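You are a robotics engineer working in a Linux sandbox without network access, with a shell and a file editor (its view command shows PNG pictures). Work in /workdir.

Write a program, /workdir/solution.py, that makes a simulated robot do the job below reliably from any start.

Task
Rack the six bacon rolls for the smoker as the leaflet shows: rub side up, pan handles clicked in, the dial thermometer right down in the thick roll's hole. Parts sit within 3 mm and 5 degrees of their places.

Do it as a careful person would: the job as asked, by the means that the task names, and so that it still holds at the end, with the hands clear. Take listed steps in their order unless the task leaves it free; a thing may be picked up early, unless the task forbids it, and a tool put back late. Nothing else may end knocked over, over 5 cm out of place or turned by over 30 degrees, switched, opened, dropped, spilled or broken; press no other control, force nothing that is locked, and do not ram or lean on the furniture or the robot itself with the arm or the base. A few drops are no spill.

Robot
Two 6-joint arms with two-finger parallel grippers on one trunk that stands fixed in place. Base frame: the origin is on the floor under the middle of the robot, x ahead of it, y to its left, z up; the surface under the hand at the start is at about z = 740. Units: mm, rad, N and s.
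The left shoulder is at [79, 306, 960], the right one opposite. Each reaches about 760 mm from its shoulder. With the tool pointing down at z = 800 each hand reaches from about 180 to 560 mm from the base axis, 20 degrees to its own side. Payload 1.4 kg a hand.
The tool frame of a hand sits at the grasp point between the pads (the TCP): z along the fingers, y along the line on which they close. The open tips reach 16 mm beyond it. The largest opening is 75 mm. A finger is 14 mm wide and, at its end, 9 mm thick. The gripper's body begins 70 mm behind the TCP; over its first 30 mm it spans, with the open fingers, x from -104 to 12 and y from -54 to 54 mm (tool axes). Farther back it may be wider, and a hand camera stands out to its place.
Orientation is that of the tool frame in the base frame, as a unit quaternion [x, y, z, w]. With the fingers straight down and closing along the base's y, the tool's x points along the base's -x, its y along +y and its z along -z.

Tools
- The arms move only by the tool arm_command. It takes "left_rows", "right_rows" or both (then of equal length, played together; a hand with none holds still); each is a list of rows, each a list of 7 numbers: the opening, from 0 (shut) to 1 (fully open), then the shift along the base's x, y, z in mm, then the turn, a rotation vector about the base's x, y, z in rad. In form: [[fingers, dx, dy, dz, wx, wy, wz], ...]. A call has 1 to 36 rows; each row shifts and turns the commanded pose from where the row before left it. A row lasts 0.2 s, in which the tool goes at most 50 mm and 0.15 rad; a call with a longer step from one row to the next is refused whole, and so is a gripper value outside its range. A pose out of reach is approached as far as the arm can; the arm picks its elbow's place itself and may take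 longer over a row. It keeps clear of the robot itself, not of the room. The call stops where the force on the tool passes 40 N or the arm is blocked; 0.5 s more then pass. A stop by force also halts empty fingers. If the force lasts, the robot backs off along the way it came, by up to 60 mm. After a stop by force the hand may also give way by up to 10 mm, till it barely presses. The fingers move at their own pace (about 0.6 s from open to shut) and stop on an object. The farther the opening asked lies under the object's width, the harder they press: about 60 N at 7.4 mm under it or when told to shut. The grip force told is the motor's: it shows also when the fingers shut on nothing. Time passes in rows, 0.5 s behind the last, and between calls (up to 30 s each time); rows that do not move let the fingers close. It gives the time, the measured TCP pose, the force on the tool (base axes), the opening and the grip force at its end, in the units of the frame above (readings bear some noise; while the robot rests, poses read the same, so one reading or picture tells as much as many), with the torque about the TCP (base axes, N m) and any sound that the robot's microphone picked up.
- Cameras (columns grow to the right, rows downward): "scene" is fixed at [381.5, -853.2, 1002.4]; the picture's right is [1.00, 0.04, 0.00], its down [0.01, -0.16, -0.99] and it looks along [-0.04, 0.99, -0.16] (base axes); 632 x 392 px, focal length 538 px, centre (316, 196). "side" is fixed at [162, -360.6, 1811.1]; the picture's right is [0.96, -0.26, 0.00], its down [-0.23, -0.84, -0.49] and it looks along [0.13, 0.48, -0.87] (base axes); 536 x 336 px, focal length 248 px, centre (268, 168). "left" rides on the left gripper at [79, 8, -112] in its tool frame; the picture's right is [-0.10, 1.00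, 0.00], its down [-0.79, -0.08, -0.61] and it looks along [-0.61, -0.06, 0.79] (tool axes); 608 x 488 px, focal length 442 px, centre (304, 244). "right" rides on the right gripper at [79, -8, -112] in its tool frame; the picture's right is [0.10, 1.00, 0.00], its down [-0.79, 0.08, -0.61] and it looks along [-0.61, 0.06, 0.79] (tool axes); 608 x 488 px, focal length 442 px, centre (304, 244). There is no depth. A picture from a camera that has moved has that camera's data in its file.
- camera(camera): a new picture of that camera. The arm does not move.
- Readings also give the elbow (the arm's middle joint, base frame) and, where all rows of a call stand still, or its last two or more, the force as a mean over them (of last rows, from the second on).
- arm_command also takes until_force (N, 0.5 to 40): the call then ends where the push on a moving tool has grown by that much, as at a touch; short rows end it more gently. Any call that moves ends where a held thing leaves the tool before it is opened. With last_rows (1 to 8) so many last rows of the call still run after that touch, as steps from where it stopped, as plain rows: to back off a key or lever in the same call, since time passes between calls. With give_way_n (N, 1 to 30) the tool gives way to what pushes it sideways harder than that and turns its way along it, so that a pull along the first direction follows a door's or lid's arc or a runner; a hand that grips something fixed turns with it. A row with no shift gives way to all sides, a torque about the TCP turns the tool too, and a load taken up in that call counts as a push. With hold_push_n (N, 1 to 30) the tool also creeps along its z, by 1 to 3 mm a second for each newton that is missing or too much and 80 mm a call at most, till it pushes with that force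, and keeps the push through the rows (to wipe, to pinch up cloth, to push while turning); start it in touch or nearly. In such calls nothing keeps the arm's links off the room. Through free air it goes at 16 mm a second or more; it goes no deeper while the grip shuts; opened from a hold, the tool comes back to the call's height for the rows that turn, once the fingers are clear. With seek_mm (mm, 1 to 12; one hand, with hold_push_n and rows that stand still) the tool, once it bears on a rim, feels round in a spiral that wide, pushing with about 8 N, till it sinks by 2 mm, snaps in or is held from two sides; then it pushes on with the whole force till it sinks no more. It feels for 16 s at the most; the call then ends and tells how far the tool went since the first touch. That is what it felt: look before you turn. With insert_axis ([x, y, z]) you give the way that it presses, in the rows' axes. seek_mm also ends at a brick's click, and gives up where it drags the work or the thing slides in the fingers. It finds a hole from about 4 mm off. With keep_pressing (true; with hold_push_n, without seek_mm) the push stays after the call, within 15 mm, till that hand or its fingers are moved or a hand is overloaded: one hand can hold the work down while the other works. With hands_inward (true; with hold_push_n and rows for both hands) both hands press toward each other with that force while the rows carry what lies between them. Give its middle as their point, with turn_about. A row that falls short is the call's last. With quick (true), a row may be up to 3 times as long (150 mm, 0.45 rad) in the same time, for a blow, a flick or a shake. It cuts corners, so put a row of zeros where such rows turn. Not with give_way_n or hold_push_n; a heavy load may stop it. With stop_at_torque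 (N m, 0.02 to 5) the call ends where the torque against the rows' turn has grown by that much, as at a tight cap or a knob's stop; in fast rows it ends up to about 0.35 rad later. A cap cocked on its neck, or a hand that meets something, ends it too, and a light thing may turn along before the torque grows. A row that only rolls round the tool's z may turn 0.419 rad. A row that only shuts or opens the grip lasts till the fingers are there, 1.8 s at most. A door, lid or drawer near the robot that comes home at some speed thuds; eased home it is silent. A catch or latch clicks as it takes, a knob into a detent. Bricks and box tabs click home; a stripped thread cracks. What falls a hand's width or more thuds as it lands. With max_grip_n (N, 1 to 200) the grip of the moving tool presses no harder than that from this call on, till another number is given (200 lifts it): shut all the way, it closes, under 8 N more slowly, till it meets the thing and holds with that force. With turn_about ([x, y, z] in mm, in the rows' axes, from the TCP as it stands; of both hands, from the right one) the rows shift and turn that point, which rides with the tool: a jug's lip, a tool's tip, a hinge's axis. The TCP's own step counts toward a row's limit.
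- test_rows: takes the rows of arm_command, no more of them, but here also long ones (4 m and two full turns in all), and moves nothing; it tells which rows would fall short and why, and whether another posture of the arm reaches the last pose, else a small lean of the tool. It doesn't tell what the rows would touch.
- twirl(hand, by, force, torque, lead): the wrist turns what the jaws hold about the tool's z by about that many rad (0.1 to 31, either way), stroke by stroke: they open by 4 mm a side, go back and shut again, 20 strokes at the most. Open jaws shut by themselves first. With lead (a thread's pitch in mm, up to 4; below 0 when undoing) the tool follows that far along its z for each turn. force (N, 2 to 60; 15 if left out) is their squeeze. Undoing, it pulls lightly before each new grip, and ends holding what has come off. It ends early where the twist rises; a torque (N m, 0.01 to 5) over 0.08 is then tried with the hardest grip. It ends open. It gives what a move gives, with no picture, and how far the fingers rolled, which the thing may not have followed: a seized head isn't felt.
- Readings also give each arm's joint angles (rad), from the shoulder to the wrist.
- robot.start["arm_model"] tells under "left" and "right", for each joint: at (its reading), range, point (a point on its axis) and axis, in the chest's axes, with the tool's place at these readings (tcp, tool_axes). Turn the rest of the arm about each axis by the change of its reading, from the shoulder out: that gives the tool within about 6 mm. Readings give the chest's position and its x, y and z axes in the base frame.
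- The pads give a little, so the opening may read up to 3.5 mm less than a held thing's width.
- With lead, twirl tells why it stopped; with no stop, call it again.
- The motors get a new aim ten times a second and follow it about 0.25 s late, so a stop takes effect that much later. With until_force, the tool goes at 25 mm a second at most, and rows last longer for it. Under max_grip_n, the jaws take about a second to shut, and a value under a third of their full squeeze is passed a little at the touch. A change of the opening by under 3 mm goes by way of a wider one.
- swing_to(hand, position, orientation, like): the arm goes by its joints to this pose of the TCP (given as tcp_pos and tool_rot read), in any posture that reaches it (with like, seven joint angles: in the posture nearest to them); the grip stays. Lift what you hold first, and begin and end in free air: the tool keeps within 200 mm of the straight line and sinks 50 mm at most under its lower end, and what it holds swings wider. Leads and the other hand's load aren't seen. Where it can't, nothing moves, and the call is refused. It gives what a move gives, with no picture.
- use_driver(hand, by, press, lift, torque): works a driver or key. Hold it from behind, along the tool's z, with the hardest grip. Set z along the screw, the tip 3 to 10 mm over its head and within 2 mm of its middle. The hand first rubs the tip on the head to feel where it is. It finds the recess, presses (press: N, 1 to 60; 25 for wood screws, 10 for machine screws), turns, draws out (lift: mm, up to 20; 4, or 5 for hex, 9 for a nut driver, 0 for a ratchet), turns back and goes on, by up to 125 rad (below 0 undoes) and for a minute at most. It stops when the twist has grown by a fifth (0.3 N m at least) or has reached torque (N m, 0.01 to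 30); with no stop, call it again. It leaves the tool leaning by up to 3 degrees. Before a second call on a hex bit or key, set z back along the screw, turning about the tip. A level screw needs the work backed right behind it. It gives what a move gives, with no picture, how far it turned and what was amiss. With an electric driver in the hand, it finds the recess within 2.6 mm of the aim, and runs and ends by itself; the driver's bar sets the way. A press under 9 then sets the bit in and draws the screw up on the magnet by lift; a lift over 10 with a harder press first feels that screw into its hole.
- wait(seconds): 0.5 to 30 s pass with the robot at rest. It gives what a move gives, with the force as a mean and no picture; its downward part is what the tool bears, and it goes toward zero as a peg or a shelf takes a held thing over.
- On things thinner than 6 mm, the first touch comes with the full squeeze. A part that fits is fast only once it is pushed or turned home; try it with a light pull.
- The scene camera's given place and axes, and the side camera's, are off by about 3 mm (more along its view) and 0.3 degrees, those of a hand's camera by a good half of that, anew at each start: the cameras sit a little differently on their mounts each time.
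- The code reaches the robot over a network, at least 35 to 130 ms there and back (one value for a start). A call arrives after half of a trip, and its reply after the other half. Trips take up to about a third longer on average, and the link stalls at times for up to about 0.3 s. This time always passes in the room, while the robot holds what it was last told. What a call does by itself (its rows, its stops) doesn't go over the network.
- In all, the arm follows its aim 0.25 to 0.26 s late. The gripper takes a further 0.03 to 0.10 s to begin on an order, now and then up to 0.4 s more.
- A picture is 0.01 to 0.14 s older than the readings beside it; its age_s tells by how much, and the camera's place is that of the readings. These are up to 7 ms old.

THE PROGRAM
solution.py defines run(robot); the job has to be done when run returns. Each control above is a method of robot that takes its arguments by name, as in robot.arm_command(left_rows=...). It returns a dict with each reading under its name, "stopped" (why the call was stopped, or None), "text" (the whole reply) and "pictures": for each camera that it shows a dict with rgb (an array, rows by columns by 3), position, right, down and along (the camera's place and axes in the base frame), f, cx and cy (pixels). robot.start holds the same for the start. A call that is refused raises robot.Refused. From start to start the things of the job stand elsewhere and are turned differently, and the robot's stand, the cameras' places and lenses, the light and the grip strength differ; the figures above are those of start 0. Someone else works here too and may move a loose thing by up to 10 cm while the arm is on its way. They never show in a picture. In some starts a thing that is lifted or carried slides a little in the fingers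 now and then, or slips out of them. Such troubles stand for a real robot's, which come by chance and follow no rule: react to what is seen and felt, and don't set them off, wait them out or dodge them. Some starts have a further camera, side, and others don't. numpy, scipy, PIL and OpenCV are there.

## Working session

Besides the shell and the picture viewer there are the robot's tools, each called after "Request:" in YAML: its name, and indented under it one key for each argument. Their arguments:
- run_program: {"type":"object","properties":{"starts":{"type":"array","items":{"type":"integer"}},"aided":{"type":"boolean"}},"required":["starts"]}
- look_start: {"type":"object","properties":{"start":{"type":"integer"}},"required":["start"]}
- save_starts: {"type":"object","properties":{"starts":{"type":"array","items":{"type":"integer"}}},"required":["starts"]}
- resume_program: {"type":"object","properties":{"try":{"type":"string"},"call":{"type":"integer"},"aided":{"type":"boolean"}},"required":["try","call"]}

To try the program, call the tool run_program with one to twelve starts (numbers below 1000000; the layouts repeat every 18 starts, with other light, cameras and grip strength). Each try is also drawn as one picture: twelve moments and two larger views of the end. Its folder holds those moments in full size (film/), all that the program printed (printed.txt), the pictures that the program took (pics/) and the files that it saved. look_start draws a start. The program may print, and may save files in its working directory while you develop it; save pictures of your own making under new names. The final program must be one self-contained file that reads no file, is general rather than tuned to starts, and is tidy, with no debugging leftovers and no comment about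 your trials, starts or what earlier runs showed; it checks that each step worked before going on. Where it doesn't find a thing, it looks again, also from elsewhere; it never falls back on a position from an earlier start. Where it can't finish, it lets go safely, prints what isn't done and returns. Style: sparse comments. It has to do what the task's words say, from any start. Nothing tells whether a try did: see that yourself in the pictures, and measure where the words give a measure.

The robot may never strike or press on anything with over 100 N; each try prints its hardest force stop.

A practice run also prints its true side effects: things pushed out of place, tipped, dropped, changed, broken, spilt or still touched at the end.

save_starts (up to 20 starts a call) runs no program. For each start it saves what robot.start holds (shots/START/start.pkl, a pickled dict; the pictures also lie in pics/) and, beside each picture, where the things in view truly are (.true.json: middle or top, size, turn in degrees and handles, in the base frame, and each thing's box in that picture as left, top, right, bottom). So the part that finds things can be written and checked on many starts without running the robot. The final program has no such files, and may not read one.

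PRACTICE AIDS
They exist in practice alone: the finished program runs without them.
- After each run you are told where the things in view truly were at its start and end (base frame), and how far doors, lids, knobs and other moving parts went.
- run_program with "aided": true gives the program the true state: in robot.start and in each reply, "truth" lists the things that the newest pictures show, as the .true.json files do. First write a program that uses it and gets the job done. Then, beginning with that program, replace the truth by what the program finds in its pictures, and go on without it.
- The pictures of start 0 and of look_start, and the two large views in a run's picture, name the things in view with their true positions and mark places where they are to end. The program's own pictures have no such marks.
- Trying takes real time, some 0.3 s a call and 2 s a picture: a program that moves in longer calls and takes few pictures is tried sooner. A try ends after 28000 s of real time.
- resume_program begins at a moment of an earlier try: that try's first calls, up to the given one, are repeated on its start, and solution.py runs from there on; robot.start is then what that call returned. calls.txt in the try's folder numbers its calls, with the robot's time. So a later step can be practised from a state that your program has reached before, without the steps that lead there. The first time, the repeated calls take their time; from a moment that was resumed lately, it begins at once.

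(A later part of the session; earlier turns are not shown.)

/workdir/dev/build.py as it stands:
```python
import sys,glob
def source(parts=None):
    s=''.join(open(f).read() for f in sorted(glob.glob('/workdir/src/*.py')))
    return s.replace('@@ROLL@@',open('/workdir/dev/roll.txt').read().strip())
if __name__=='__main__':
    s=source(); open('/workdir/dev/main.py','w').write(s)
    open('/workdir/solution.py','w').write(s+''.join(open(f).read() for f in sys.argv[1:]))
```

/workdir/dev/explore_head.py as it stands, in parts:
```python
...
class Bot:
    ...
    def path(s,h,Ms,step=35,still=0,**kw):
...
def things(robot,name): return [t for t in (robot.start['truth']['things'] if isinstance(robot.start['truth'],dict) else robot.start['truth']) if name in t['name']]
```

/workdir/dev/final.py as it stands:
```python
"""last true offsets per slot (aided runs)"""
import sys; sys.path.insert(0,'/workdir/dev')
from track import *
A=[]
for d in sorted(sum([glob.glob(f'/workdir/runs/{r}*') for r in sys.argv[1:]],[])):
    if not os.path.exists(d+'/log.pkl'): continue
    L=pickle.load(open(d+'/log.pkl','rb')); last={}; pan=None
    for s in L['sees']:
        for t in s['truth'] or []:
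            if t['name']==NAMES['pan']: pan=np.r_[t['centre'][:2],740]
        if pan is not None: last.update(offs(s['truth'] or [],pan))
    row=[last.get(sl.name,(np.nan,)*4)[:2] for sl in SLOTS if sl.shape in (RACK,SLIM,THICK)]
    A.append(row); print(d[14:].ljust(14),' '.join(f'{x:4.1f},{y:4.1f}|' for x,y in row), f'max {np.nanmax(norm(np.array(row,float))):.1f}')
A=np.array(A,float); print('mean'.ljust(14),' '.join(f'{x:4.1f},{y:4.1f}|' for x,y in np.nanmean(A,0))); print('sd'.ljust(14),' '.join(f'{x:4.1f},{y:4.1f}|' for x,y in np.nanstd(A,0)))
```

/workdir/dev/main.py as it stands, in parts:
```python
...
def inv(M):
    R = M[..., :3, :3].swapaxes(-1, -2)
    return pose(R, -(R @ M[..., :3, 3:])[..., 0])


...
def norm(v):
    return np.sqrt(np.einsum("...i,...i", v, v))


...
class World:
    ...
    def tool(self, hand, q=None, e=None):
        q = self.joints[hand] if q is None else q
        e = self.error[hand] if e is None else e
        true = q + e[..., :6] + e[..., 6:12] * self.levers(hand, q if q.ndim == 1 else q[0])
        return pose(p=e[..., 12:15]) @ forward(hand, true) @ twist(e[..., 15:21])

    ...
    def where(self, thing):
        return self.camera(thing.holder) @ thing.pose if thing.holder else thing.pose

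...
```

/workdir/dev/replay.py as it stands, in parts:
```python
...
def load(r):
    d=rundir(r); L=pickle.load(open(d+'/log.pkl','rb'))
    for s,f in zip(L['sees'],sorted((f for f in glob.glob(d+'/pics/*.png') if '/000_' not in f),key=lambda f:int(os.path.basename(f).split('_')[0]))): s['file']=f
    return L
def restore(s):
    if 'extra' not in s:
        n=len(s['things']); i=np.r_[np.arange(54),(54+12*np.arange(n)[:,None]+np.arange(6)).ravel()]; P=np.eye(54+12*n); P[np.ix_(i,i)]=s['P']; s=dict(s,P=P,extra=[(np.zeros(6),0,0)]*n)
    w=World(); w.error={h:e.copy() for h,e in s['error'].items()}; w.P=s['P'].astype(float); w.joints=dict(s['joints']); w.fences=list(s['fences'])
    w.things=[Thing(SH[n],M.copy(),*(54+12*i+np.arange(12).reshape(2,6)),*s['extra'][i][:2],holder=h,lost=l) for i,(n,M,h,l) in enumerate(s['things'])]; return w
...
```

Request:
run_program:
  starts: [400,401,402,403,404,405,406,407,408,409,410,411]
  aided: true

```text
start 400: the program ran to its end; ended at 505 s after 290 calls; force stops 0; side effects: none; picture: runs/043_start400/film.png
truly, at the start (base frame, mm): blue drip pan middle [365.0, 42.0, 755.0], turned -90.0 degrees; wire cradle rack middle [279.0, -311.0, 763.0], turned -89.0 degrees; wire cradle rack middle [417.0, -308.0, 763.0], turned -89.0 degrees; slim bacon roll middle [285.0, 416.0, 768.0], turned -70.0 degrees; slim bacon roll middle [276.0, 342.0, 768.0], turned -92.0 degrees; slim bacon roll middle [281.0, 260.0, 768.0], turned -88.0 degrees; slim bacon roll middle [415.0, 262.0, 768.0], turned -91.0 degrees; slim bacon roll middle [415.0, 341.0, 768.0], turned -86.0 degrees; thick bacon roll middle [417.0, 424.0, 773.0], turned -90.0 degrees; dial meat thermometer middle [515.0, 256.0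, 798.0], turned -89.0 degrees; red pan handle middle [511.0, -230.0, 795.0], turned 1.0 degrees; red pan handle middle [515.0, -380.0, 795.0], turned 1.0 degrees; rack board middle [377.0, -309.0, 758.0], turned -89.0 degrees; white meat board middle [378.0, 344.0, 780.0], turned -89.0 degrees
truly, at the end (base frame, mm): blue drip pan middle [365.0, 42.0, 755.0], turned -90.0 degrees; wire cradle rack middle [303.0, 42.0, 757.0], turned -90.0 degrees; wire cradle rack middle [424.0, 42.0, 757.0], turned -90.0 degrees; slim bacon roll middle [304.0, 120.0, 776.0], turned -90.0 degrees; slim bacon roll middle [304.0, -35.0, 776.0], turned -90.0 degrees; slim bacon roll middle [424.0, 42.0, 776.0], turned -90.0 degrees; slim bacon roll middle [426.0, -35.0, 776.0], turned -89.0 degrees; slim bacon roll middle [425.0, 120.0, 776.0], turned -90.0 degrees; thick bacon roll middle [304.0, 41.0, 781.0], turned -90.0 degrees; dial meat thermometer middle [305.0, 42.0, 810.0], turned -60.0 degrees; red pan handle middle [365.0, 181.0, 789.0], turned 90.0 degrees; red pan handle middle [365.0, -97.0, 789.0], turned -90.0 degrees; white meat board middle [378.0, 344.0, 780.0], turned -89.0 degrees; rack board middle [377.0, -309.0, 758.0], turned -89.0 degrees
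truly, parts that move: brown takeout box right front ear turns from 90 (shut) to 0 (open) degrees: -0 at the start, -0 to -0 on the way, -0 at the end

start 401: the program ran to its end; ended at 885 s after 434 calls; force stops 0; side effects: none; picture: runs/043_start401/film.png
truly, at the start (base frame, mm): blue drip pan middle [365.0, -58.0, 755.0], turned -90.0 degrees; wire cradle rack middle [279.0, -406.0, 763.0], turned -88.0 degrees; wire cradle rack middle [416.0, -401.0, 763.0], turned -88.0 degrees; slim bacon roll middle [298.0, 426.0, 764.0], turned -43.0 degrees; slim bacon roll middle [306.0, 281.0, 768.0], turned -93.0 degrees; slim bacon roll middle [308.0, 199.0, 768.0], turned -89.0 degrees; slim bacon roll middle [442.0, 198.0, 768.0], turned -92.0 degrees; slim bacon roll middle [445.0, 277.0, 768.0], turned -87.0 degrees; thick bacon roll middle [493.0, 426.0, 769.0], turned 125.0 degrees; dial meat thermometer middle [542.0, 189.0, 798.0], turned -90.0 degrees; red pan handle middle [510.0, -323.0, 795.0], turned 2.0 degrees; red pan handle middle [515.0, -473.0, 795.0], turned 2.0 degrees; rack board middle [376.0, -403.0, 758.0], turned -88.0 degrees; white meat board middle [408.0, 280.0, 780.0], turned -90.0 degrees
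truly, at the end (base frame, mm): blue drip pan middle [365.0, -58.0, 755.0], turned -90.0 degrees; wire cradle rack middle [303.0, -57.0, 757.0], turned 90.0 degrees; wire cradle rack middle [424.0, -59.0, 757.0], turned -90.0 degrees; slim bacon roll middle [304.0, 19.0, 776.0], turned -90.0 degrees; slim bacon roll middle [425.0, 18.0, 776.0], turned -90.0 degrees; slim bacon roll middle [425.0, -57.0, 776.0], turned -90.0 degrees; slim bacon roll middle [424.0, -136.0, 776.0], turned -90.0 degrees; slim bacon roll middle [305.0, -136.0, 776.0], turned -90.0 degrees; thick bacon roll middle [304.0, -58.0, 781.0], turned -90.0 degrees; dial meat thermometer middle [303.0, -57.0, 810.0], turned -75.0 degrees; red pan handle middle [365.0, 81.0, 789.0], turned -90.0 degrees; red pan handle middle [365.0, -197.0, 789.0], turned -90.0 degrees; rack board middle [376.0, -403.0, 758.0], turned -88.0 degrees; white meat board middle [408.0, 280.0, 780.0], turned -90.0 degrees
truly, parts that move: smoker lid turns from 0 (shut) to 102 (open) degrees: -0 at the start, -0 to -0 on the way, -0 at the end; smoker chimney cap turns from 0 (shut) to 100 (open) degrees: 100 at the start, 100 to 100 on the way, 100 at the end
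near left roll: the slim roll slipped out
near left roll: the slim roll is gone
thick roll: it does not sit right

start 402: the program ran to its end; ended at 514 s after 310 calls; force stops 0; side effects: none; picture: runs/043_start402/film.png
truly, at the start (base frame, mm): blue drip pan middle [415.0, 92.0, 755.0], turned -90.0 degrees; wire cradle rack middle [319.0, -214.0, 763.0], turned -94.0 degrees; wire cradle rack middle [457.0, -223.0, 763.0], turned -94.0 degrees; slim bacon roll middle [330.0, 492.0, 768.0], turned -91.0 degrees; slim bacon roll middle [324.0, 410.0, 768.0], turned -96.0 degrees; slim bacon roll middle [323.0, 328.0, 768.0], turned -92.0 degrees; slim bacon roll middle [457.0, 322.0, 768.0], turned -95.0 degrees; slim bacon roll middle [463.0, 401.0, 768.0], turned -90.0 degrees; thick bacon roll middle [518.0, 523.0, 773.0], turned -4.0 degrees; dial meat thermometer middle [557.0, 310.0, 798.0], turned -93.0 degrees; red pan handle middle [558.0, -154.0, 795.0], turned -4.0 degrees; red pan handle middle [548.0, -304.0, 795.0], turned -4.0 degrees; rack board middle [417.0, -220.0, 758.0], turned -94.0 degrees; white meat board middle [426.0, 406.0, 780.0], turned -93.0 degrees
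truly, at the end (base frame, mm): blue drip pan middle [415.0, 92.0, 755.0], turned -90.0 degrees; wire cradle rack middle [476.0, 92.0, 757.0], turned -90.0 degrees; wire cradle rack middle [355.0, 92.0, 757.0], turned -90.0 degrees; slim bacon roll middle [354.0, 170.0, 776.0], turned -90.0 degrees; slim bacon roll middle [355.0, 15.0, 776.0], turned -90.0 degrees; slim bacon roll middle [475.0, 91.0, 776.0], turned -90.0 degrees; slim bacon roll middle [477.0, 14.0, 776.0], turned -90.0 degrees; slim bacon roll middle [477.0, 169.0, 776.0], turned -90.0 degrees; thick bacon roll middle [356.0, 92.0, 781.0], turned -90.0 degrees; dial meat thermometer middle [355.0, 92.0, 810.0], turned 147.0 degrees; red pan handle middle [415.0, 231.0, 789.0], turned 90.0 degrees; red pan handle middle [415.0, -47.0, 789.0], turned 90.0 degrees; white meat board middle [426.0, 406.0, 780.0], turned -93.0 degrees; rack board middle [417.0, -220.0, 758.0], turned -94.0 degrees
near left roll: the slim roll is gone

start 403: the program ran to its end; ended at 590 s after 326 calls; force stops 0; side effects: none; picture: runs/043_start403/film.png
truly, at the start (base frame, mm): blue drip pan middle [365.0, -58.0, 755.0], turned -90.0 degrees; wire cradle rack middle [271.0, -401.0, 763.0], turned -90.0 degrees; wire cradle rack middle [409.0, -401.0, 763.0], turned -90.0 degrees; slim bacon roll middle [279.0, 406.0, 766.0], turned -179.0 degrees; slim bacon roll middle [262.0, 268.0, 768.0], turned -91.0 degrees; slim bacon roll middle [268.0, 186.0, 768.0], turned -87.0 degrees; slim bacon roll middle [402.0, 191.0, 768.0], turned -90.0 degrees; slim bacon roll middle [401.0, 270.0, 768.0], turned -85.0 degrees; thick bacon roll middle [401.0, 353.0, 773.0], turned -89.0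 degrees; dial meat thermometer middle [502.0, 187.0, 798.0], turned -88.0 degrees; red pan handle middle [506.0, -327.0, 795.0], turned 0.0 degrees; red pan handle middle [505.0, -477.0, 795.0], turned 0.0 degrees; rack board middle [369.0, -401.0, 758.0], turned -90.0 degrees; white meat board middle [364.0, 272.0, 780.0], turned -88.0 degrees
truly, at the end (base frame, mm): blue drip pan middle [365.0, -58.0, 755.0], turned -90.0 degrees; wire cradle rack middle [304.0, -59.0, 757.0], turned 90.0 degrees; wire cradle rack middle [424.0, -59.0, 757.0], turned -90.0 degrees; slim bacon roll middle [304.0, 19.0, 776.0], turned -90.0 degrees; slim bacon roll middle [304.0, -136.0, 776.0], turned -89.0 degrees; slim bacon roll middle [425.0, -138.0, 776.0], turned -91.0 degrees; slim bacon roll middle [425.0, -58.0, 776.0], turned -90.0 degrees; slim bacon roll middle [425.0, 19.0, 776.0], turned -90.0 degrees; thick bacon roll middle [303.0, -58.0, 781.0], turned -90.0 degrees; dial meat thermometer middle [302.0, -60.0, 810.0], turned 137.0 degrees; red pan handle middle [365.0, 81.0, 789.0], turned -90.0 degrees; red pan handle middle [365.0, -197.0, 789.0], turned 90.0 degrees; rack board middle [369.0, -401.0, 758.0], turned -90.0 degrees; white meat board middle [364.0, 272.0, 780.0], turned -88.0 degrees
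far rack: it does not sit right

start 404: the program ran to its end; ended at 567 s after 319 calls; force stops 0; side effects: none; picture: runs/043_start404/film.png
truly, at the start (base frame, mm): blue drip pan middle [465.0, -8.0, 755.0], turned -90.0 degrees; wire cradle rack middle [367.0, -349.0, 763.0], turned -88.0 degrees; wire cradle rack middle [504.0, -344.0, 763.0], turned -88.0 degrees; slim bacon roll middle [349.0, 398.0, 768.0], turned -94.0 degrees; slim bacon roll middle [355.0, 301.0, 768.0], turned -93.0 degrees; slim bacon roll middle [358.0, 219.0, 768.0], turned -89.0 degrees; slim bacon roll middle [492.0, 218.0, 768.0], turned -92.0 degrees; slim bacon roll middle [494.0, 297.0, 768.0], turned -87.0 degrees; thick bacon roll middle [538.0, 448.0, 769.0], turned -31.0 degrees; dial meat thermometer middle [592.0, 210.0, 798.0], turned -90.0 degrees; red pan handle middle [598.0, -267.0, 795.0], turned 2.0 degrees; red pan handle middle [603.0, -416.0, 795.0], turned 2.0 degrees; rack board middle [464.0, -346.0, 758.0], turned -88.0 degrees; white meat board middle [457.0, 300.0, 780.0], turned -90.0 degrees
truly, at the end (base frame, mm): blue drip pan middle [465.0, -8.0, 755.0], turned -90.0 degrees; wire cradle rack middle [404.0, -8.0, 757.0], turned -90.0 degrees; wire cradle rack middle [525.0, -9.0, 757.0], turned 90.0 degrees; slim bacon roll middle [405.0, 69.0, 776.0], turned -90.0 degrees; slim bacon roll middle [404.0, -86.0, 776.0], turned -90.0 degrees; slim bacon roll middle [524.0, -9.0, 776.0], turned -90.0 degrees; slim bacon roll middle [526.0, -87.0, 776.0], turned -90.0 degrees; slim bacon roll middle [525.0, 70.0, 776.0], turned -90.0 degrees; thick bacon roll middle [405.0, -8.0, 781.0], turned -91.0 degrees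; dial meat thermometer middle [404.0, -8.0, 810.0], turned -61.0 degrees; red pan handle middle [465.0, 131.0, 789.0], turned 90.0 degrees; red pan handle middle [465.0, -147.0, 789.0], turned 90.0 degrees; rack board middle [464.0, -346.0, 758.0], turned -88.0 degrees; white meat board middle [457.0, 300.0, 780.0], turned -90.0 degrees; smoker lid middle [61.0, 799.0, 872.0], turned to -0.0 degrees (shut 0.0, open 102.0)
truly, parts that move: smoker lid turns from 0 (shut) to 102 (open) degrees: -0 at the start, -0 to -0 on the way, -0 at the end
far right roll: it does not sit right

start 405: the program ran to its end; ended at 600 s after 360 calls; force stops 0; side effects: none; picture: runs/043_start405/film.png
truly, at the start (base frame, mm): blue drip pan middle [465.0, -8.0, 755.0], turned -90.0 degrees; wire cradle rack middle [374.0, -340.0, 763.0], turned -93.0 degrees; wire cradle rack middle [511.0, -347.0, 763.0], turned -93.0 degrees; slim bacon roll middle [383.0, 428.0, 765.0], turned 124.0 degrees; slim bacon roll middle [378.0, 292.0, 768.0], turned -93.0 degrees; slim bacon roll middle [381.0, 210.0, 768.0], turned -89.0 degrees; slim bacon roll middle [515.0, 210.0, 768.0], turned -92.0 degrees; slim bacon roll middle [517.0, 289.0, 768.0], turned -87.0 degrees; thick bacon roll middle [520.0, 372.0, 773.0], turned -91.0 degrees; dial meat thermometer middle [615.0, 202.0, 798.0], turned -90.0 degrees; red pan handle middle [611.0, -277.0, 795.0], turned -3.0 degrees; red pan handle middle [604.0, -426.0, 795.0], turned -3.0 degrees; rack board middle [471.0, -345.0, 758.0], turned -93.0 degrees; white meat board middle [480.0, 292.0, 780.0], turned -90.0 degrees
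truly, at the end (base frame, mm): blue drip pan middle [465.0, -8.0, 755.0], turned -90.0 degrees; wire cradle rack middle [403.0, -9.0, 757.0], turned 90.0 degrees; wire cradle rack middle [525.0, -9.0, 757.0], turned -90.0 degrees; slim bacon roll middle [405.0, 69.0, 776.0], turned -90.0 degrees; slim bacon roll middle [404.0, -87.0, 776.0], turned -90.0 degrees; slim bacon roll middle [526.0, -86.0, 776.0], turned -90.0 degrees; slim bacon roll middle [526.0, -8.0, 776.0], turned -90.0 degrees; slim bacon roll middle [525.0, 69.0, 776.0], turned -91.0 degrees; thick bacon roll middle [404.0, -9.0, 781.0], turned -91.0 degrees; dial meat thermometer middle [405.0, -8.0, 810.0], turned -46.0 degrees; red pan handle middle [465.0, 131.0, 789.0], turned 90.0 degrees; red pan handle middle [465.0, -147.0, 789.0], turned 90.0 degrees; rack board middle [471.0, -345.0, 758.0], turned -93.0 degrees; white meat board middle [480.0, 292.0, 780.0], turned -90.0 degrees; smoker lid middle [61.0, 799.0, 872.0], turned to -0.0 degrees (shut 0.0, open 102.0)
truly, parts that move: smoker lid turns from 0 (shut) to 102 (open) degrees: -0 at the start, -0 to -0 on the way, -0 at the end; brown takeout box right inner wall turns from 90 (shut) to 0 (open) degrees: 0 at the start, 0 to 0 on the way, 0 at the end; brown takeout box right wall top turns from 90 (shut) to 0 (open) degrees: 0 at the start, 0 to 0 on the way, 0 at the end; brown takeout box front wall turns from 90 (shut) to 0 (open) degrees: 0 at the start, 0 to 0 on the way, 0 at the end; brown takeout box right front ear turns from 90 (shut) to 0 (open) degrees: -0 at the start, -0 to -0 on the way, -0 at the end; brown takeout box left front ear turns from 90 (shut) to 0 (open) degrees: -0 at the start, -0 to -0 on the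 way, -0 at the end; brown takeout box left inner wall turns from 90 (shut) to 0 (open) degrees: 0 at the start, 0 to 0 on the way, 0 at the end; brown takeout box left outer wall turns from 90 (shut) to 0 (open) degrees: 0 at the start, 0 to 0 on the way, 0 at the end
near right roll: it does not sit right

start 406: the program ran to its end; ended at 644 s after 358 calls; force stops 0; side effects: none; picture: runs/043_start406/film.png
truly, at the start (base frame, mm): blue drip pan middle [365.0, 42.0, 755.0], turned -90.0 degrees; wire cradle rack middle [272.0, -282.0, 763.0], turned -87.0 degrees; wire cradle rack middle [410.0, -275.0, 763.0], turned -87.0 degrees; slim bacon roll middle [272.0, 446.0, 768.0], turned -91.0 degrees; slim bacon roll middle [266.0, 365.0, 768.0], turned -96.0 degrees; slim bacon roll middle [264.0, 283.0, 768.0], turned -92.0 degrees; slim bacon roll middle [397.0, 274.0, 768.0], turned -95.0 degrees; slim bacon roll middle [404.0, 353.0, 768.0], turned -90.0 degrees; thick bacon roll middle [441.0, 513.0, 763.0], turned -107.0 degrees; dial meat thermometer middle [497.0, 261.0, 798.0], turned -93.0 degrees; red pan handle middle [502.0, -196.0, 795.0], turned 3.0 degrees; red pan handle middle [509.0, -346.0, 795.0], turned 3.0 degrees; white meat board middle [367.0, 358.0, 780.0], turned -93.0 degrees; rack board middle [370.0, -277.0, 758.0], turned -87.0 degrees
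truly, at the end (base frame, mm): blue drip pan middle [365.0, 42.0, 755.0], turned -90.0 degrees; wire cradle rack middle [303.0, 43.0, 757.0], turned -90.0 degrees; wire cradle rack middle [425.0, 45.0, 757.0], turned 90.0 degrees; slim bacon roll middle [304.0, 121.0, 776.0], turned -90.0 degrees; slim bacon roll middle [304.0, -34.0, 776.0], turned -89.0 degrees; slim bacon roll middle [426.0, 44.0, 776.0], turned -90.0 degrees; slim bacon roll middle [426.0, -34.0, 776.0], turned -90.0 degrees; slim bacon roll middle [426.0, 121.0, 776.0], turned -90.0 degrees; thick bacon roll middle [304.0, 44.0, 781.0], turned -90.0 degrees; dial meat thermometer middle [303.0, 44.0, 810.0], turned 150.0 degrees; red pan handle middle [365.0, 181.0, 789.0], turned 90.0 degrees; red pan handle middle [365.0, -97.0, 789.0], turned -90.0 degrees; white meat board middle [367.0, 358.0, 780.0], turned -93.0 degrees; rack board middle [370.0, -277.0, 758.0], turned -87.0 degrees
far middle roll: it does not sit right
far middle roll: it does not sit right

start 407: the program ran to its end; ended at 682 s after 422 calls; force stops 0; side effects: none; picture: runs/043_start407/film.png
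truly, at the start (base frame, mm): blue drip pan middle [515.0, 42.0, 755.0], turned -90.0 degrees; wire cradle rack middle [413.0, -287.0, 763.0], turned -89.0 degrees; wire cradle rack middle [550.0, -285.0, 763.0], turned -89.0 degrees; slim bacon roll middle [391.0, 451.0, 768.0], turned -63.0 degrees; slim bacon roll middle [425.0, 338.0, 768.0], turned -91.0 degrees; slim bacon roll middle [431.0, 256.0, 768.0], turned -87.0 degrees; slim bacon roll middle [565.0, 262.0, 768.0], turned -90.0 degrees; slim bacon roll middle [564.0, 341.0, 768.0], turned -85.0 degrees; thick bacon roll middle [582.0, 487.0, 770.0], turned -3.0 degrees; dial meat thermometer middle [665.0, 258.0, 798.0], turned -88.0 degrees; red pan handle middle [645.0, -208.0, 795.0], turned 1.0 degrees; red pan handle middle [648.0, -358.0, 795.0], turned 1.0 degrees; white meat board middle [527.0, 342.0, 780.0], turned -88.0 degrees
truly, at the end (base frame, mm): blue drip pan middle [515.0, 42.0, 755.0], turned -90.0 degrees; wire cradle rack middle [455.0, 40.0, 757.0], turned -90.0 degrees; wire cradle rack middle [576.0, 40.0, 757.0], turned -90.0 degrees; slim bacon roll middle [455.0, 119.0, 776.0], turned -90.0 degrees; slim bacon roll middle [575.0, 119.0, 776.0], turned -91.0 degrees; slim bacon roll middle [575.0, 41.0, 776.0], turned -90.0 degrees; slim bacon roll middle [576.0, -38.0, 776.0], turned -90.0 degrees; slim bacon roll middle [455.0, -36.0, 776.0], turned -90.0 degrees; thick bacon roll middle [456.0, 41.0, 781.0], turned -90.0 degrees; dial meat thermometer middle [455.0, 40.0, 810.0], turned 171.0 degrees; red pan handle middle [515.0, -97.0, 789.0], turned -90.0 degrees; red pan handle middle [515.0, 181.0, 789.0], turned 90.0 degrees; white meat board middle [527.0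, 342.0, 780.0], turned -88.0 degrees; rack board middle [510.0, -285.0, 758.0], turned -89.0 degrees
truly, parts that move: brown takeout box right inner wall turns from 90 (shut) to 0 (open) degrees: 0 at the start, 0 to 0 on the way, 0 at the end; brown takeout box front wall turns from 90 (shut) to 0 (open) degrees: 0 at the start, 0 to 0 on the way, 0 at the end; brown takeout box left front ear turns from 90 (shut) to 0 (open) degrees: -0 at the start, -0 to -0 on the way, -0 at the end; brown takeout box right front ear turns from 90 (shut) to 0 (open) degrees: -0 at the start, -0 to -0 on the way, -0 at the end; brown takeout box left inner wall turns from 90 (shut) to 0 (open) degrees: 0 at the start, 0 to 0 on the way, 0 at the end; brown takeout box left outer wall turns from 90 (shut) to 0 (open) degrees: 0 at the start, 0 to 0 on the way, 0 at the end
far rack: the rack slipped out
far right roll: it is out of place

start 408: the program ran to its end; ended at 642 s after 380 calls; force stops 0; side effects: none; picture: runs/043_start408/film.png
truly, at the start (base frame, mm): blue drip pan middle [415.0, -8.0, 755.0], turned -90.0 degrees; wire cradle rack middle [334.0, -313.0, 763.0], turned -90.0 degrees; wire cradle rack middle [472.0, -312.0, 763.0], turned -90.0 degrees; slim bacon roll middle [347.0, 488.0, 760.0], turned -12.0 degrees; slim bacon roll middle [321.0, 313.0, 768.0], turned -91.0 degrees; slim bacon roll middle [327.0, 231.0, 768.0], turned -87.0 degrees; slim bacon roll middle [461.0, 236.0, 768.0], turned -90.0 degrees; slim bacon roll middle [460.0, 315.0, 768.0], turned -85.0 degrees; thick bacon roll middle [527.0, 493.0, 767.0], turned 83.0 degrees; dial meat thermometer middle [561.0, 232.0, 798.0], turned -88.0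 degrees; red pan handle middle [568.0, -237.0, 795.0], turned 0.0 degrees; red pan handle middle [568.0, -387.0, 795.0], turned 0.0 degrees; rack board middle [432.0, -312.0, 758.0], turned -90.0 degrees; white meat board middle [423.0, 317.0, 780.0], turned -88.0 degrees
truly, at the end (base frame, mm): blue drip pan middle [415.0, -8.0, 755.0], turned -90.0 degrees; wire cradle rack middle [475.0, -8.0, 757.0], turned 90.0 degrees; wire cradle rack middle [355.0, -8.0, 757.0], turned -90.0 degrees; slim bacon roll middle [355.0, 71.0, 776.0], turned -90.0 degrees; slim bacon roll middle [355.0, -86.0, 776.0], turned -90.0 degrees; slim bacon roll middle [475.0, -85.0, 776.0], turned -90.0 degrees; slim bacon roll middle [474.0, -9.0, 776.0], turned -90.0 degrees; slim bacon roll middle [475.0, 70.0, 776.0], turned -90.0 degrees; thick bacon roll middle [355.0, -9.0, 781.0], turned -90.0 degrees; dial meat thermometer middle [354.0, -8.0, 810.0], turned -57.0 degrees; red pan handle middle [415.0, 131.0, 789.0], turned 90.0 degrees; red pan handle middle [415.0, -147.0, 789.0], turned -90.0 degrees; white meat board middle [423.0, 317.0, 780.0], turned -88.0 degrees; rack board middle [432.0, -312.0, 758.0], turned -90.0 degrees
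truly, parts that move: brown takeout box right front ear turns from 90 (shut) to 0 (open) degrees: -0 at the start, -0 to -0 on the way, -0 at the end; brown takeout box front wall turns from 90 (shut) to 0 (open) degrees: 0 at the start, 0 to 0 on the way, 0 at the end; brown takeout box left front ear turns from 90 (shut) to 0 (open) degrees: -0 at the start, -0 to -0 on the way, -0 at the end
far middle roll: it does not sit right

start 409: the program ran to its end; ended at 497 s after 287 calls; force stops 0; side effects: none; picture: runs/043_start409/film.png
truly, at the start (base frame, mm): blue drip pan middle [415.0, -58.0, 755.0], turned -90.0 degrees; wire cradle rack middle [323.0, -377.0, 763.0], turned -89.0 degrees; wire cradle rack middle [461.0, -375.0, 763.0], turned -89.0 degrees; slim bacon roll middle [345.0, 360.0, 768.0], turned -34.0 degrees; slim bacon roll middle [322.0, 266.0, 768.0], turned -94.0 degrees; slim bacon roll middle [324.0, 184.0, 768.0], turned -90.0 degrees; slim bacon roll middle [458.0, 183.0, 768.0], turned -93.0 degrees; slim bacon roll middle [461.0, 262.0, 768.0], turned -88.0 degrees; thick bacon roll middle [488.0, 369.0, 773.0], turned -101.0 degrees; dial meat thermometer middle [558.0, 174.0, 798.0], turned -91.0 degrees; red pan handle middle [556.0, -299.0, 795.0], turned 1.0 degrees; red pan handle middle [558.0, -449.0, 795.0], turned 1.0 degrees; white meat board middle [424.0, 265.0, 780.0], turned -91.0 degrees; rack board middle [421.0, -376.0, 758.0], turned -89.0 degrees
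truly, at the end (base frame, mm): blue drip pan middle [415.0, -58.0, 755.0], turned -90.0 degrees; wire cradle rack middle [355.0, -57.0, 757.0], turned -90.0 degrees; wire cradle rack middle [475.0, -58.0, 757.0], turned -90.0 degrees; slim bacon roll middle [355.0, 21.0, 776.0], turned -90.0 degrees; slim bacon roll middle [355.0, -136.0, 776.0], turned -90.0 degrees; slim bacon roll middle [476.0, -135.0, 776.0], turned -90.0 degrees; slim bacon roll middle [476.0, -59.0, 776.0], turned -91.0 degrees; slim bacon roll middle [475.0, 19.0, 776.0], turned -90.0 degrees; thick bacon roll middle [355.0, -58.0, 781.0], turned -90.0 degrees; dial meat thermometer middle [354.0, -57.0, 810.0], turned -75.0 degrees; red pan handle middle [415.0, 81.0, 789.0], turned 90.0 degrees; red pan handle middle [415.0, -197.0, 789.0], turned -90.0 degrees; rack board middle [421.0, -376.0, 758.0], turned -89.0 degrees; white meat board middle [424.0, 265.0, 780.0], turned -91.0 degrees; smoker lid middle [11.0, 749.0, 872.0], turned to -0.0 degrees (shut 0.0, open 102.0)
truly, parts that move: smoker lid turns from 0 (shut) to 102 (open) degrees: -0 at the start, -0 to -0 on the way, -0 at the end; brown takeout box front wall turns from 90 (shut) to 0 (open) degrees: 0 at the start, 0 to 0 on the way, 0 at the end; brown takeout box right front ear turns from 90 (shut) to 0 (open) degrees: -0 at the start, -0 to -0 on the way, -0 at the end; brown takeout box left front ear turns from 90 (shut) to 0 (open) degrees: -0 at the start, -0 to -0 on the way, -0 at the end; brown takeout box left inner wall turns from 90 (shut) to 0 (open) degrees: 0 at the start, 0 to 0 on the way, 0 at the end; brown takeout box left outer wall turns from 90 (shut) to 0 (open) degrees: 0 at the start, 0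 to 0 on the way, 0 at the end; brown takeout box right inner wall turns from 90 (shut) to 0 (open) degrees: 0 at the start, 0 to 0 on the way, 0 at the end

start 410: the program ran to its end; ended at 568 s after 317 calls; force stops 0; side effects: none; picture: runs/043_start410/film.png
truly, at the start (base frame, mm): blue drip pan middle [465.0, 42.0, 755.0], turned -90.0 degrees; wire cradle rack middle [372.0, -270.0, 763.0], turned -89.0 degrees; wire cradle rack middle [510.0, -266.0, 763.0], turned -89.0 degrees; slim bacon roll middle [341.0, 449.0, 768.0], turned 79.0 degrees; slim bacon roll middle [368.0, 363.0, 768.0], turned -95.0 degrees; slim bacon roll middle [368.0, 281.0, 768.0], turned -91.0 degrees; slim bacon roll middle [502.0, 276.0, 768.0], turned -94.0 degrees; slim bacon roll middle [507.0, 355.0, 768.0], turned -89.0 degrees; thick bacon roll middle [540.0, 522.0, 767.0], turned -57.0 degrees; dial meat thermometer middle [602.0, 265.0, 798.0], turned -92.0 degrees; red pan handle middle [604.0, -189.0, 795.0], turned 1.0 degrees; red pan handle middle [608.0, -339.0, 795.0], turned 1.0 degrees; white meat board middle [470.0, 359.0, 780.0], turned -92.0 degrees; rack board middle [470.0, -267.0, 758.0], turned -89.0 degrees
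truly, at the end (base frame, mm): blue drip pan middle [465.0, 42.0, 755.0], turned -90.0 degrees; wire cradle rack middle [404.0, 42.0, 757.0], turned 90.0 degrees; wire cradle rack middle [525.0, 42.0, 757.0], turned -90.0 degrees; slim bacon roll middle [405.0, 120.0, 776.0], turned -90.0 degrees; slim bacon roll middle [406.0, -37.0, 776.0], turned -90.0 degrees; slim bacon roll middle [526.0, 42.0, 776.0], turned -90.0 degrees; slim bacon roll middle [524.0, -35.0, 776.0], turned -90.0 degrees; slim bacon roll middle [525.0, 120.0, 776.0], turned -90.0 degrees; thick bacon roll middle [404.0, 41.0, 781.0], turned -90.0 degrees; dial meat thermometer middle [405.0, 40.0, 810.0], turned -157.0 degrees; red pan handle middle [465.0, -97.0, 789.0], turned 90.0 degrees; red pan handle middle [465.0, 181.0, 789.0], turned 90.0 degrees; white meat board middle [470.0, 359.0, 780.0], turned -92.0 degrees; rack board middle [470.0, -267.0, 758.0], turned -89.0 degrees
truly, parts that move: brown takeout box front wall turns from 90 (shut) to 0 (open) degrees: 0 at the start, 0 to 0 on the way, 0 at the end; brown takeout box right front ear turns from 90 (shut) to 0 (open) degrees: -0 at the start, -0 to -0 on the way, -0 at the end; brown takeout box left front ear turns from 90 (shut) to 0 (open) degrees: -0 at the start, -0 to -0 on the way, -0 at the end; brown takeout box left inner wall turns from 90 (shut) to 0 (open) degrees: 0 at the start, 0 to 0 on the way, 0 at the end; brown takeout box left outer wall turns from 90 (shut) to 0 (open) degrees: 0 at the start, 0 to 0 on the way, 0 at the end; brown takeout box right inner wall turns from 90 (shut) to 0 (open) degrees: 0 at the start, 0 to 0 on the way, 0 at the end
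near left roll: the slim roll slipped out

start 411: the program ran to its end; ended at 922 s after 470 calls; force stops 0; side effects: none; picture: runs/043_start411/film.png
truly, at the start (base frame, mm): blue drip pan middle [415.0, -8.0, 755.0], turned -90.0 degrees; wire cradle rack middle [320.0, -324.0, 763.0], turned -91.0 degrees; wire cradle rack middle [458.0, -328.0, 763.0], turned -91.0 degrees; slim bacon roll middle [361.0, 416.0, 768.0], turned 19.0 degrees; slim bacon roll middle [316.0, 317.0, 768.0], turned -98.0 degrees; slim bacon roll middle [312.0, 235.0, 768.0], turned -94.0 degrees; slim bacon roll middle [446.0, 224.0, 768.0], turned -97.0 degrees; slim bacon roll middle [454.0, 302.0, 768.0], turned -92.0 degrees; thick bacon roll middle [502.0, 415.0, 773.0], turned 132.0 degrees; dial meat thermometer middle [552.0, 178.0, 765.0], turned 86.0 degrees; red pan handle middle [556.0, -255.0, 795.0], turned -1.0 degrees; red pan handle middle [552.0, -405.0, 795.0], turned -1.0 degrees; white meat board middle [418.0, 308.0, 780.0], turned -95.0 degrees; rack board middle [418.0, -327.0, 758.0], turned -91.0 degrees
truly, at the end (base frame, mm): blue drip pan middle [415.0, -8.0, 755.0], turned -90.0 degrees; wire cradle rack middle [355.0, -8.0, 757.0], turned -90.0 degrees; wire cradle rack middle [475.0, -8.0, 757.0], turned -90.0 degrees; slim bacon roll middle [355.0, 70.0, 776.0], turned -90.0 degrees; slim bacon roll middle [355.0, -86.0, 776.0], turned -90.0 degrees; slim bacon roll middle [475.0, -6.0, 776.0], turned -90.0 degrees; slim bacon roll middle [475.0, -86.0, 776.0], turned -90.0 degrees; slim bacon roll middle [474.0, 70.0, 776.0], turned -90.0 degrees; thick bacon roll middle [356.0, -9.0, 781.0], turned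 -90.0 degrees; dial meat thermometer middle [357.0, -7.0, 810.0], turned -42.0 degrees; red pan handle middle [415.0, 131.0, 789.0], turned 90.0 degrees; red pan handle middle [415.0, -147.0, 789.0], turned -90.0 degrees; rack board middle [418.0, -327.0, 758.0], turned -91.0 degrees; white meat board middle [418.0, 308.0, 780.0], turned -95.0 degrees
far rack: it does not sit right
near rack: it does not sit right
near rack: it does not sit right
```

```bash
cd /workdir; python dev/final.py 043 2>&1 | cut -c1-220; cat dev/rackshift.py; python dev/rackshift.py 043 | cut -c1-200
```

```text
043_start400   -1.4, 0.0| -1.6, 0.0|  0.6, 1.0| -1.4, 0.0| -0.4, 0.0| -0.6, 1.0| -0.6, 0.0| -0.6,-1.0| max 1.6
043_start401   -1.4,-1.0| -1.6, 1.0| -1.4, 0.0| -0.4, 1.0| -0.4,-2.0|  0.4, 0.0| -0.6,-1.0| -0.6, 0.0| max 2.0
043_start402    0.6, 0.0|  0.4, 0.0|  1.6, 0.0| -0.4,-1.0|  1.6,-1.0|  0.4, 1.0| -0.6, 0.0|  1.4, 0.0| max 1.9
043_start403   -1.4,-1.0| -0.6,-1.0| -0.4,-2.0| -0.4, 0.0| -0.4,-1.0| -0.6, 0.0| -0.6,-1.0| -1.6, 0.0| max 2.0
043_start404   -0.4,-1.0| -0.6, 0.0|  0.6,-1.0| -1.4,-1.0| -0.4, 0.0| -0.6, 0.0|  0.4,-1.0|  0.4, 0.0| max 1.7
043_start405   -0.4,-1.0| -1.6,-1.0|  0.6, 0.0|  0.6, 0.0| -0.4,-1.0| -0.6,-1.0|  0.4,-1.0| -0.6,-1.0| max 1.9
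043_start406   -0.4, 3.0| -1.6, 1.0|  0.6, 2.0|  0.6, 2.0|  0.6, 1.0| -0.6, 2.0| -0.6, 1.0| -0.6, 2.0| max 3.0
043_start407    0.6,-2.0|  0.4,-2.0|  0.6,-2.0| -0.4,-1.0| -0.4,-1.0|  0.4, 0.0|  0.4,-1.0|  1.4,-1.0| max 2.1
043_start408   -0.4, 0.0|  0.4, 0.0| -0.4, 1.0| -1.4,-1.0| -0.4, 0.0|  0.4, 0.0|  0.4, 1.0|  0.4,-1.0| max 1.7
043_start409   -0.4, 0.0|  0.4, 1.0|  0.6, 1.0|  0.6,-1.0| -0.4,-1.0|  0.4, 0.0|  0.4, 1.0|  0.4, 0.0| max 1.2
043_start410   -0.4, 0.0| -0.6, 0.0| -1.4, 1.0|  0.6, 0.0| -0.4, 0.0|  1.4,-1.0|  0.4, 0.0| -0.6,-1.0| max 1.7
043_start411   -0.4, 0.0|  0.4, 0.0| -0.4, 0.0| -0.4, 2.0| -1.4, 0.0|  0.4, 0.0|  0.4, 0.0|  1.4,-1.0| max 2.0
mean           -0.5,-0.2| -0.5,-0.1|  0.1, 0.1| -0.3, 0.0| -0.2,-0.5|  0.1, 0.2| -0.0,-0.2|  0.1,-0.3|
sd              0.6, 1.2|  0.9, 0.9|  0.9, 1.2|  0.8, 1.1|  0.7, 0.8|  0.6, 0.8|  0.5, 0.8|  0.9, 0.8|
"""estimated offsets of the racks in the pan, whenever they change"""
import sys; sys.path.insert(0,'/workdir/dev')
from replay import *
for d in sorted(sum([glob.glob(f'/workdir/runs/{r}*') for r in sys.argv[1:]],[])):
    L=pickle.load(open(d+'/log.pkl','rb')); last={}; out=[]
    for s in L['sees']:
        T=s['post']['things']; P=[M for n,M,h,l in T if n=='pan']
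        if not P: continue
        for n,M,h,l in T:
            e=(inv(P[0])@M)[:3,3]
            if n=='rack' and not h and not l and abs(abs(e[0])-60.4)<10 and abs(e[1])<10:
                k='f' if e[0]>0 else 'n'; v=e[:2]-(60.4*np.sign(e[0]),0)
                if k not in last or norm(v-last[k])>.7: last[k]=v; out.append(f"#{s['n']}{k}({v[0]:.1f},{v[1]:.1f})")
    print(d[14:],*out)
043_start400 #44f(-0.7,-1.5) #68f(-0.6,-0.7) #68n(-1.0,-1.2) #71f(-0.7,-0.0) #71n(-0.9,-0.2)
043_start401 #60f(-1.1,-0.7) #79n(-1.1,-0.2) #82n(-1.4,0.7) #279f(-1.8,-1.0) #316f(-1.4,-0.3) #357f(-0.9,-1.0) #381f(-1.8,-0.9)
043_start402 #52f(1.7,-2.4) #54f(1.4,-0.6) #82n(0.5,-1.6) #85n(0.4,0.4)
043_start403 #53f(-2.4,-0.0) #55f(-2.3,-0.9) #57f(-3.2,-1.0) #79f(0.1,1.0) #92f(-0.1,-0.3) #106n(-1.0,-1.4) #109f(-0.5,-1.4)
043_start404 #56f(-0.3,-1.6) #67f(-0.1,-0.8) #74n(-0.3,-1.4) #77n(-0.5,-0.6)
043_start405 #46f(0.2,-1.1) #72n(-0.9,-2.4) #74n(-1.2,-1.3)
043_start406 #66f(-0.1,1.0) #90n(-1.3,-0.3) #93f(-0.2,2.3) #93n(-1.2,0.8)
043_start407 #67n(-2.2,-3.0) #70n(-2.0,-2.2) #82f(-3.8,0.3) #84f(-1.2,1.8) #87f(-1.2,0.9) #114f(0.8,2.0) #126f(0.8,0.3) #135f(0.9,-0.5) #154n(0.5,-2.6) #156f(1.1,-1.4) #158n(0.4,-1.8) #197f(1.1,-2.2)
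043_start408 #63f(-0.1,-2.5) #65f(-0.2,-1.5) #93n(0.4,-1.8) #96n(0.3,-0.4) #150f(-0.2,-0.7) #236f(0.3,-0.1)
043_start409 #53f(-0.0,-0.1) #76n(0.6,-0.1) #79n(0.6,1.1)
043_start410 #54f(0.2,-0.8) #77n(0.3,-1.8) #80n(-0.1,-0.3) #83f(-0.2,-0.0)
043_start411 #58f(2.0,-2.7) #60f(2.0,-1.7) #86f(0.3,1.6) #122n(2.1,-2.5) #124f(-0.1,0.7) #154n(2.3,1.3) #183n(1.2,1.3) #185n(0.9,0.2) #295f(0.4,0.1) #353f(-0.3,0.4) #413f(-1.5,0.5) #413n(-0.4,0.2) #43
```

```bash
cd /workdir && awk '/WORK_ON far middle/{f=1} /WORK_ON far left/{exit} f' runs/043_start406/notes.txt | grep -vE "^ #" | cut -c1-170 | head -60
```

```text
WORK_ON far middle roll
PICK slim3 left w=43 at [256.7 285.2 768.4] z=[-0.01, -0.16, -0.99] y=[0.03, 0.99, -0.16]
PUT slim3 w=41.8 final=True at [422.1  48.2 775.9] z=[-0.0, -0.13, -0.99] intool [-0.2 -1.4 11.7]
     m#127 [-1.1  0.4 10.   0.2  0.2  0. ] F [0.2, 0.4, -0.6]
     m#129 [-0.8  1.   2.2  0.1  0.3  0. ] F [-2.6, 1.4, -1.6]
     m#130 [-0.   0.7  1.6 -0.1 -0.1 -0.1] F [2.0, -0.2, -0.9]
     m#131 [ 0.5 -0.4  3.  -0.  -0.2 -0.2] F [-1.1, 1.2, -1.1]
  => off [ 0.6  1.2  0.3 -0.2  0.  -0.1]
MISHAP it does not sit right
BACK_OFF 
WORK_ON far middle roll
PICK slim3 right w=43 at [422.8  48.9 776.1] z=[0.26, -0.12, -0.96] y=[-0.02, 0.99, -0.13]
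PUT slim3 w=41.5 final=True at [422.6  48.  775.9] z=[0.26, -0.13, -0.96] intool [ 0.  -0.6 11.4]
     m#152 [ 0.   0.5 12.4  0.2  0.   0.2] F [0.8, 0.2, -1.3]
     m#153 [-0.2  0.3  9.9  0.1  0.1  0.3] F [-0.2, -0.9, -0.1]
     m#155 [ 0.7  0.3  4.  -0.3  0.  -0.1] F [-0.5, -0.3, -1.6]
  => off [-0.7 -0.2  3.6 -0.4  0.8 -0.2]
MISHAP it does not sit right
BACK_OFF 
WORK_ON far middle roll
PICK slim3 left w=43 at [425.6  44.8 778.3] z=[0.36, -0.1, -0.93] y=[-0.02, 0.99, -0.11]
PUT slim3 w=42.2 final=True at [423.8  47.3 775.8] z=[0.38, -0.11, -0.92] intool [-0.5 -1.3 11.7]
     m#176 [-0.3  1.1 10.8  0.2  0.1  0.1] F [0.2, 0.1, -0.9]
     m#178 [-0.2  0.8  4.1  0.1  0.   0.1] F [0.2, -0.2, -1.1]
     m#179 [0.1 0.5 2.8 0.2 0.  0.1] F [0.2, 0.7, -1.1]
  => off [-0.6  0.4  0.3  0.3  0.7 -0.3]
```

```bash
cd /workdir && cat > tmp/t81.py <<'E'
import sys; sys.path.insert(0,'dev')
from replay import *
rows=[]
for d in sorted(sum([glob.glob(f'runs/{r}_*') for r in sys.argv[1:]],[])):
    L=pickle.load(open(d+'/log.pkl','rb')); S=L['sees']
    def rel(s,i,k='post'):
        T=s[k]['things']; P=[M for n,M,h,l in T if n=='pan'][0]; n,M,h,l=T[i]
        if h: w=restore(s[k]); M=w.where(w.things[i])
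        e=(inv(P)@M)[:3,3]; return e-(60.4*np.sign(e[0]),0,4)
    for k in range(1,len(S)):
        for i,t in enumerate(S[k-1]['post']['things']):
            if t[0]=='rack' and t[2] and not S[k]['post']['things'][i][2] and not S[k]['post']['things'][i][3]:
                a=rel(S[k-1],i); b=rel(S[k],i)
                if norm(b[:2])>8: continue
                j=k
                while j+1<len(S) and j<k+25 and not S[j+1]['post']['things'][i][2]: j+=1
                if j<k+8: continue
                c=rel(S[j],i); w=restore(S[k-1]['post']); T=w.tool(t[2])
                tr=[u['centre'] for u in S[j]['truth'] or [] if 'wire' in u['name']]; tp=[u['centre'] for u in S[j]['truth'] or [] if 'drip' in u['name']]
                rows.append((d[5:],t[2],T[1,0],T[1,2],*a,*b,*c))
for r in rows: print(r[0],r[1][0],np.round(r[2:],1))
A=np.array([r[2:] for r in rows])
for m in (A[:,0]>0,A[:,0]<0): print(m.sum(),'mean',A[m].mean(0),'\n sd',A[m].std(0))
E
python tmp/t81.py 035 036 043 | tail -42
```

```text
036_start205 r [-1.  -0.   0.7  0.3  0.9  0.5  0.2 -0.   0.6 -0.4 -0.1]
036_start205 r [-1.  -0.   1.2  0.6  1.6  1.5 -0.7  1.1  1.8 -0.4  0.1]
036_start206 r [-0.9  0.5  0.3  0.5  1.8  0.6 -0.7  0.1  0.3 -0.   0. ]
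036_start206 r [-1.   0.   0.6  0.2  1.7  1.   0.4  1.9  0.6  2.   0.3]
036_start207 r [-0.8  0.6  0.5  0.2  1.7  0.6 -0.4  0.3  0.5  0.4 -0.1]
036_start207 r [-1.  -0.1  1.   0.2  1.7  0.7 -0.2  1.5  1.1  0.2  0.3]
036_start208 r [-1.   0.1  0.7  0.8  1.5  1.3 -0.8  0.8  0.8 -0.  -0. ]
036_start208 r [-1.  -0.   0.5  0.8  1.8  0.9  0.3  1.8  1.   1.1  0.3]
036_start209 l [-0.9 -0.4  0.7  0.3  0.3  0.3  1.  -0.1 -1.3 -0.5 -0.3]
036_start209 l [ 1.  -0.1 -0.3  0.3  1.9 -0.3  1.4  1.1 -0.6  0.8  0.2]
036_start210 r [-1.   0.2 -0.1 -1.8  0.9  0.3 -2.9  0.3  0.2 -1.6 -0.1]
036_start210 r [-1.  -0.   0.4 -1.6  1.6  0.1 -1.9  1.6 -0.2 -0.5  0.3]
036_start211 r [-1.   0.  -0.2  0.9  1.7  0.1 -0.2  0.7  0.2 -0.6 -0.1]
036_start211 r [-1.  -0.  -0.7  0.5  2.3 -0.8 -0.1  1.2 -0.9  0.4  0.1]
043_start400 r [-1.   0.2 -0.9 -0.6  2.9 -0.7 -1.5  1.6 -0.9 -0.   0. ]
043_start400 r [-1.  -0.  -0.9 -0.6  1.9 -1.  -1.2  1.7 -1.1  0.   0.5]
043_start401 r [-1.  -0.  -0.9  0.6  2.2 -1.1 -0.7  0.8 -1.2 -0.8 -0.1]
043_start401 r [-1.  -0.  -1.   0.3  1.9 -1.1 -0.2  1.4 -1.   0.7  0.1]
043_start402 r [-0.9  0.5  0.8 -0.4  2.4  1.7 -2.4  0.5  1.2 -0.4 -0.2]
043_start402 r [-1.   0.1 -0.1 -0.9  1.9  0.5 -1.6  2.   0.3  0.2  0.2]
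043_start403 l [ 1.  -0.3 -0.4 -0.5  2.4  0.1  1.   1.3 -1.  -1.4 -0. ]
043_start403 r [-1.  -0.  -1.4  0.4  1.3 -1.  -1.4  0.7 -0.9 -1.4  0.3]
043_start404 r [-0.9  0.5 -0.5 -0.5  2.5 -0.3 -1.6  0.8 -0.5 -1.  -0.2]
043_start404 r [-1.   0.  -0.2 -0.9  1.8 -0.3 -1.4  1.6 -0.5 -0.3  0.2]
043_start405 r [-0.9  0.5 -0.3 -0.1  2.7  0.2 -1.1  1.1  0.1 -1.   0.1]
043_start405 r [-1.  -0.  -1.1 -0.5  1.8 -0.9 -2.4  1.7 -1.  -1.2  0.3]
043_start406 r [-1.   0.1 -0.1  0.8  2.8 -0.1  1.   1.2 -0.3  2.4 -0.3]
043_start406 r [-1.  -0.  -1.5 -0.2  1.7 -1.3 -0.3  1.5 -1.4  0.8  0.3]
043_start407 l [ 0.8 -0.6  0.7  0.9  1.8  0.8  2.   0.6  1.2 -2.  -0.3]
043_start407 r [-0.9  0.3  1.7  0.9  2.3  0.5 -2.6  0.7  0.4 -1.9  0.1]
043_start408 r [-1.   0.2 -0.6 -0.6  1.6 -0.1 -2.5  0.7 -0.3 -1.6 -0.1]
043_start408 r [-1.   0.   0.1 -0.7  2.1  0.4 -1.8  2.   0.2 -0.3  0.7]
043_start409 r [-1.   0.   0.5  0.6  1.3 -0.  -0.1  0.7  0.1  0.2 -0.1]
043_start409 r [-1.   0.   0.7  0.3  1.5  0.6 -0.1  1.   0.6  1.1  0.1]
043_start410 r [-0.8  0.6  0.   0.1  1.2  0.2 -0.8 -0.4 -0.3 -0.  -0.1]
043_start410 r [-1.   0.1  0.4 -0.7  2.3  0.3 -1.8  1.6 -0.2 -0.2  0.3]
043_start411 l [ 1.  -0.3  0.3  0.9 -0.   0.3  1.6  0.6 -0.3  0.4  0. ]
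043_start411 l [ 0.9 -0.4  1.2  0.6  1.3  1.2  1.3  0.7  0.6  0.3  0.2]
9 mean [ 0.95 -0.19 -0.02  0.22  1.44  0.06  1.02  0.87 -0.15 -0.37 -0.03] 
 sd [0.07 0.22 0.59 0.6  0.68 0.6  0.74 0.26 0.61 1.   0.2 ]
65 mean [-0.97  0.12  0.06  0.12  1.89  0.18 -0.78  1.07  0.01  0.01  0.06] 
 sd [0.06 0.22 0.72 0.65 0.54 0.75 0.96 0.7  0.78 0.93 0.22]
```

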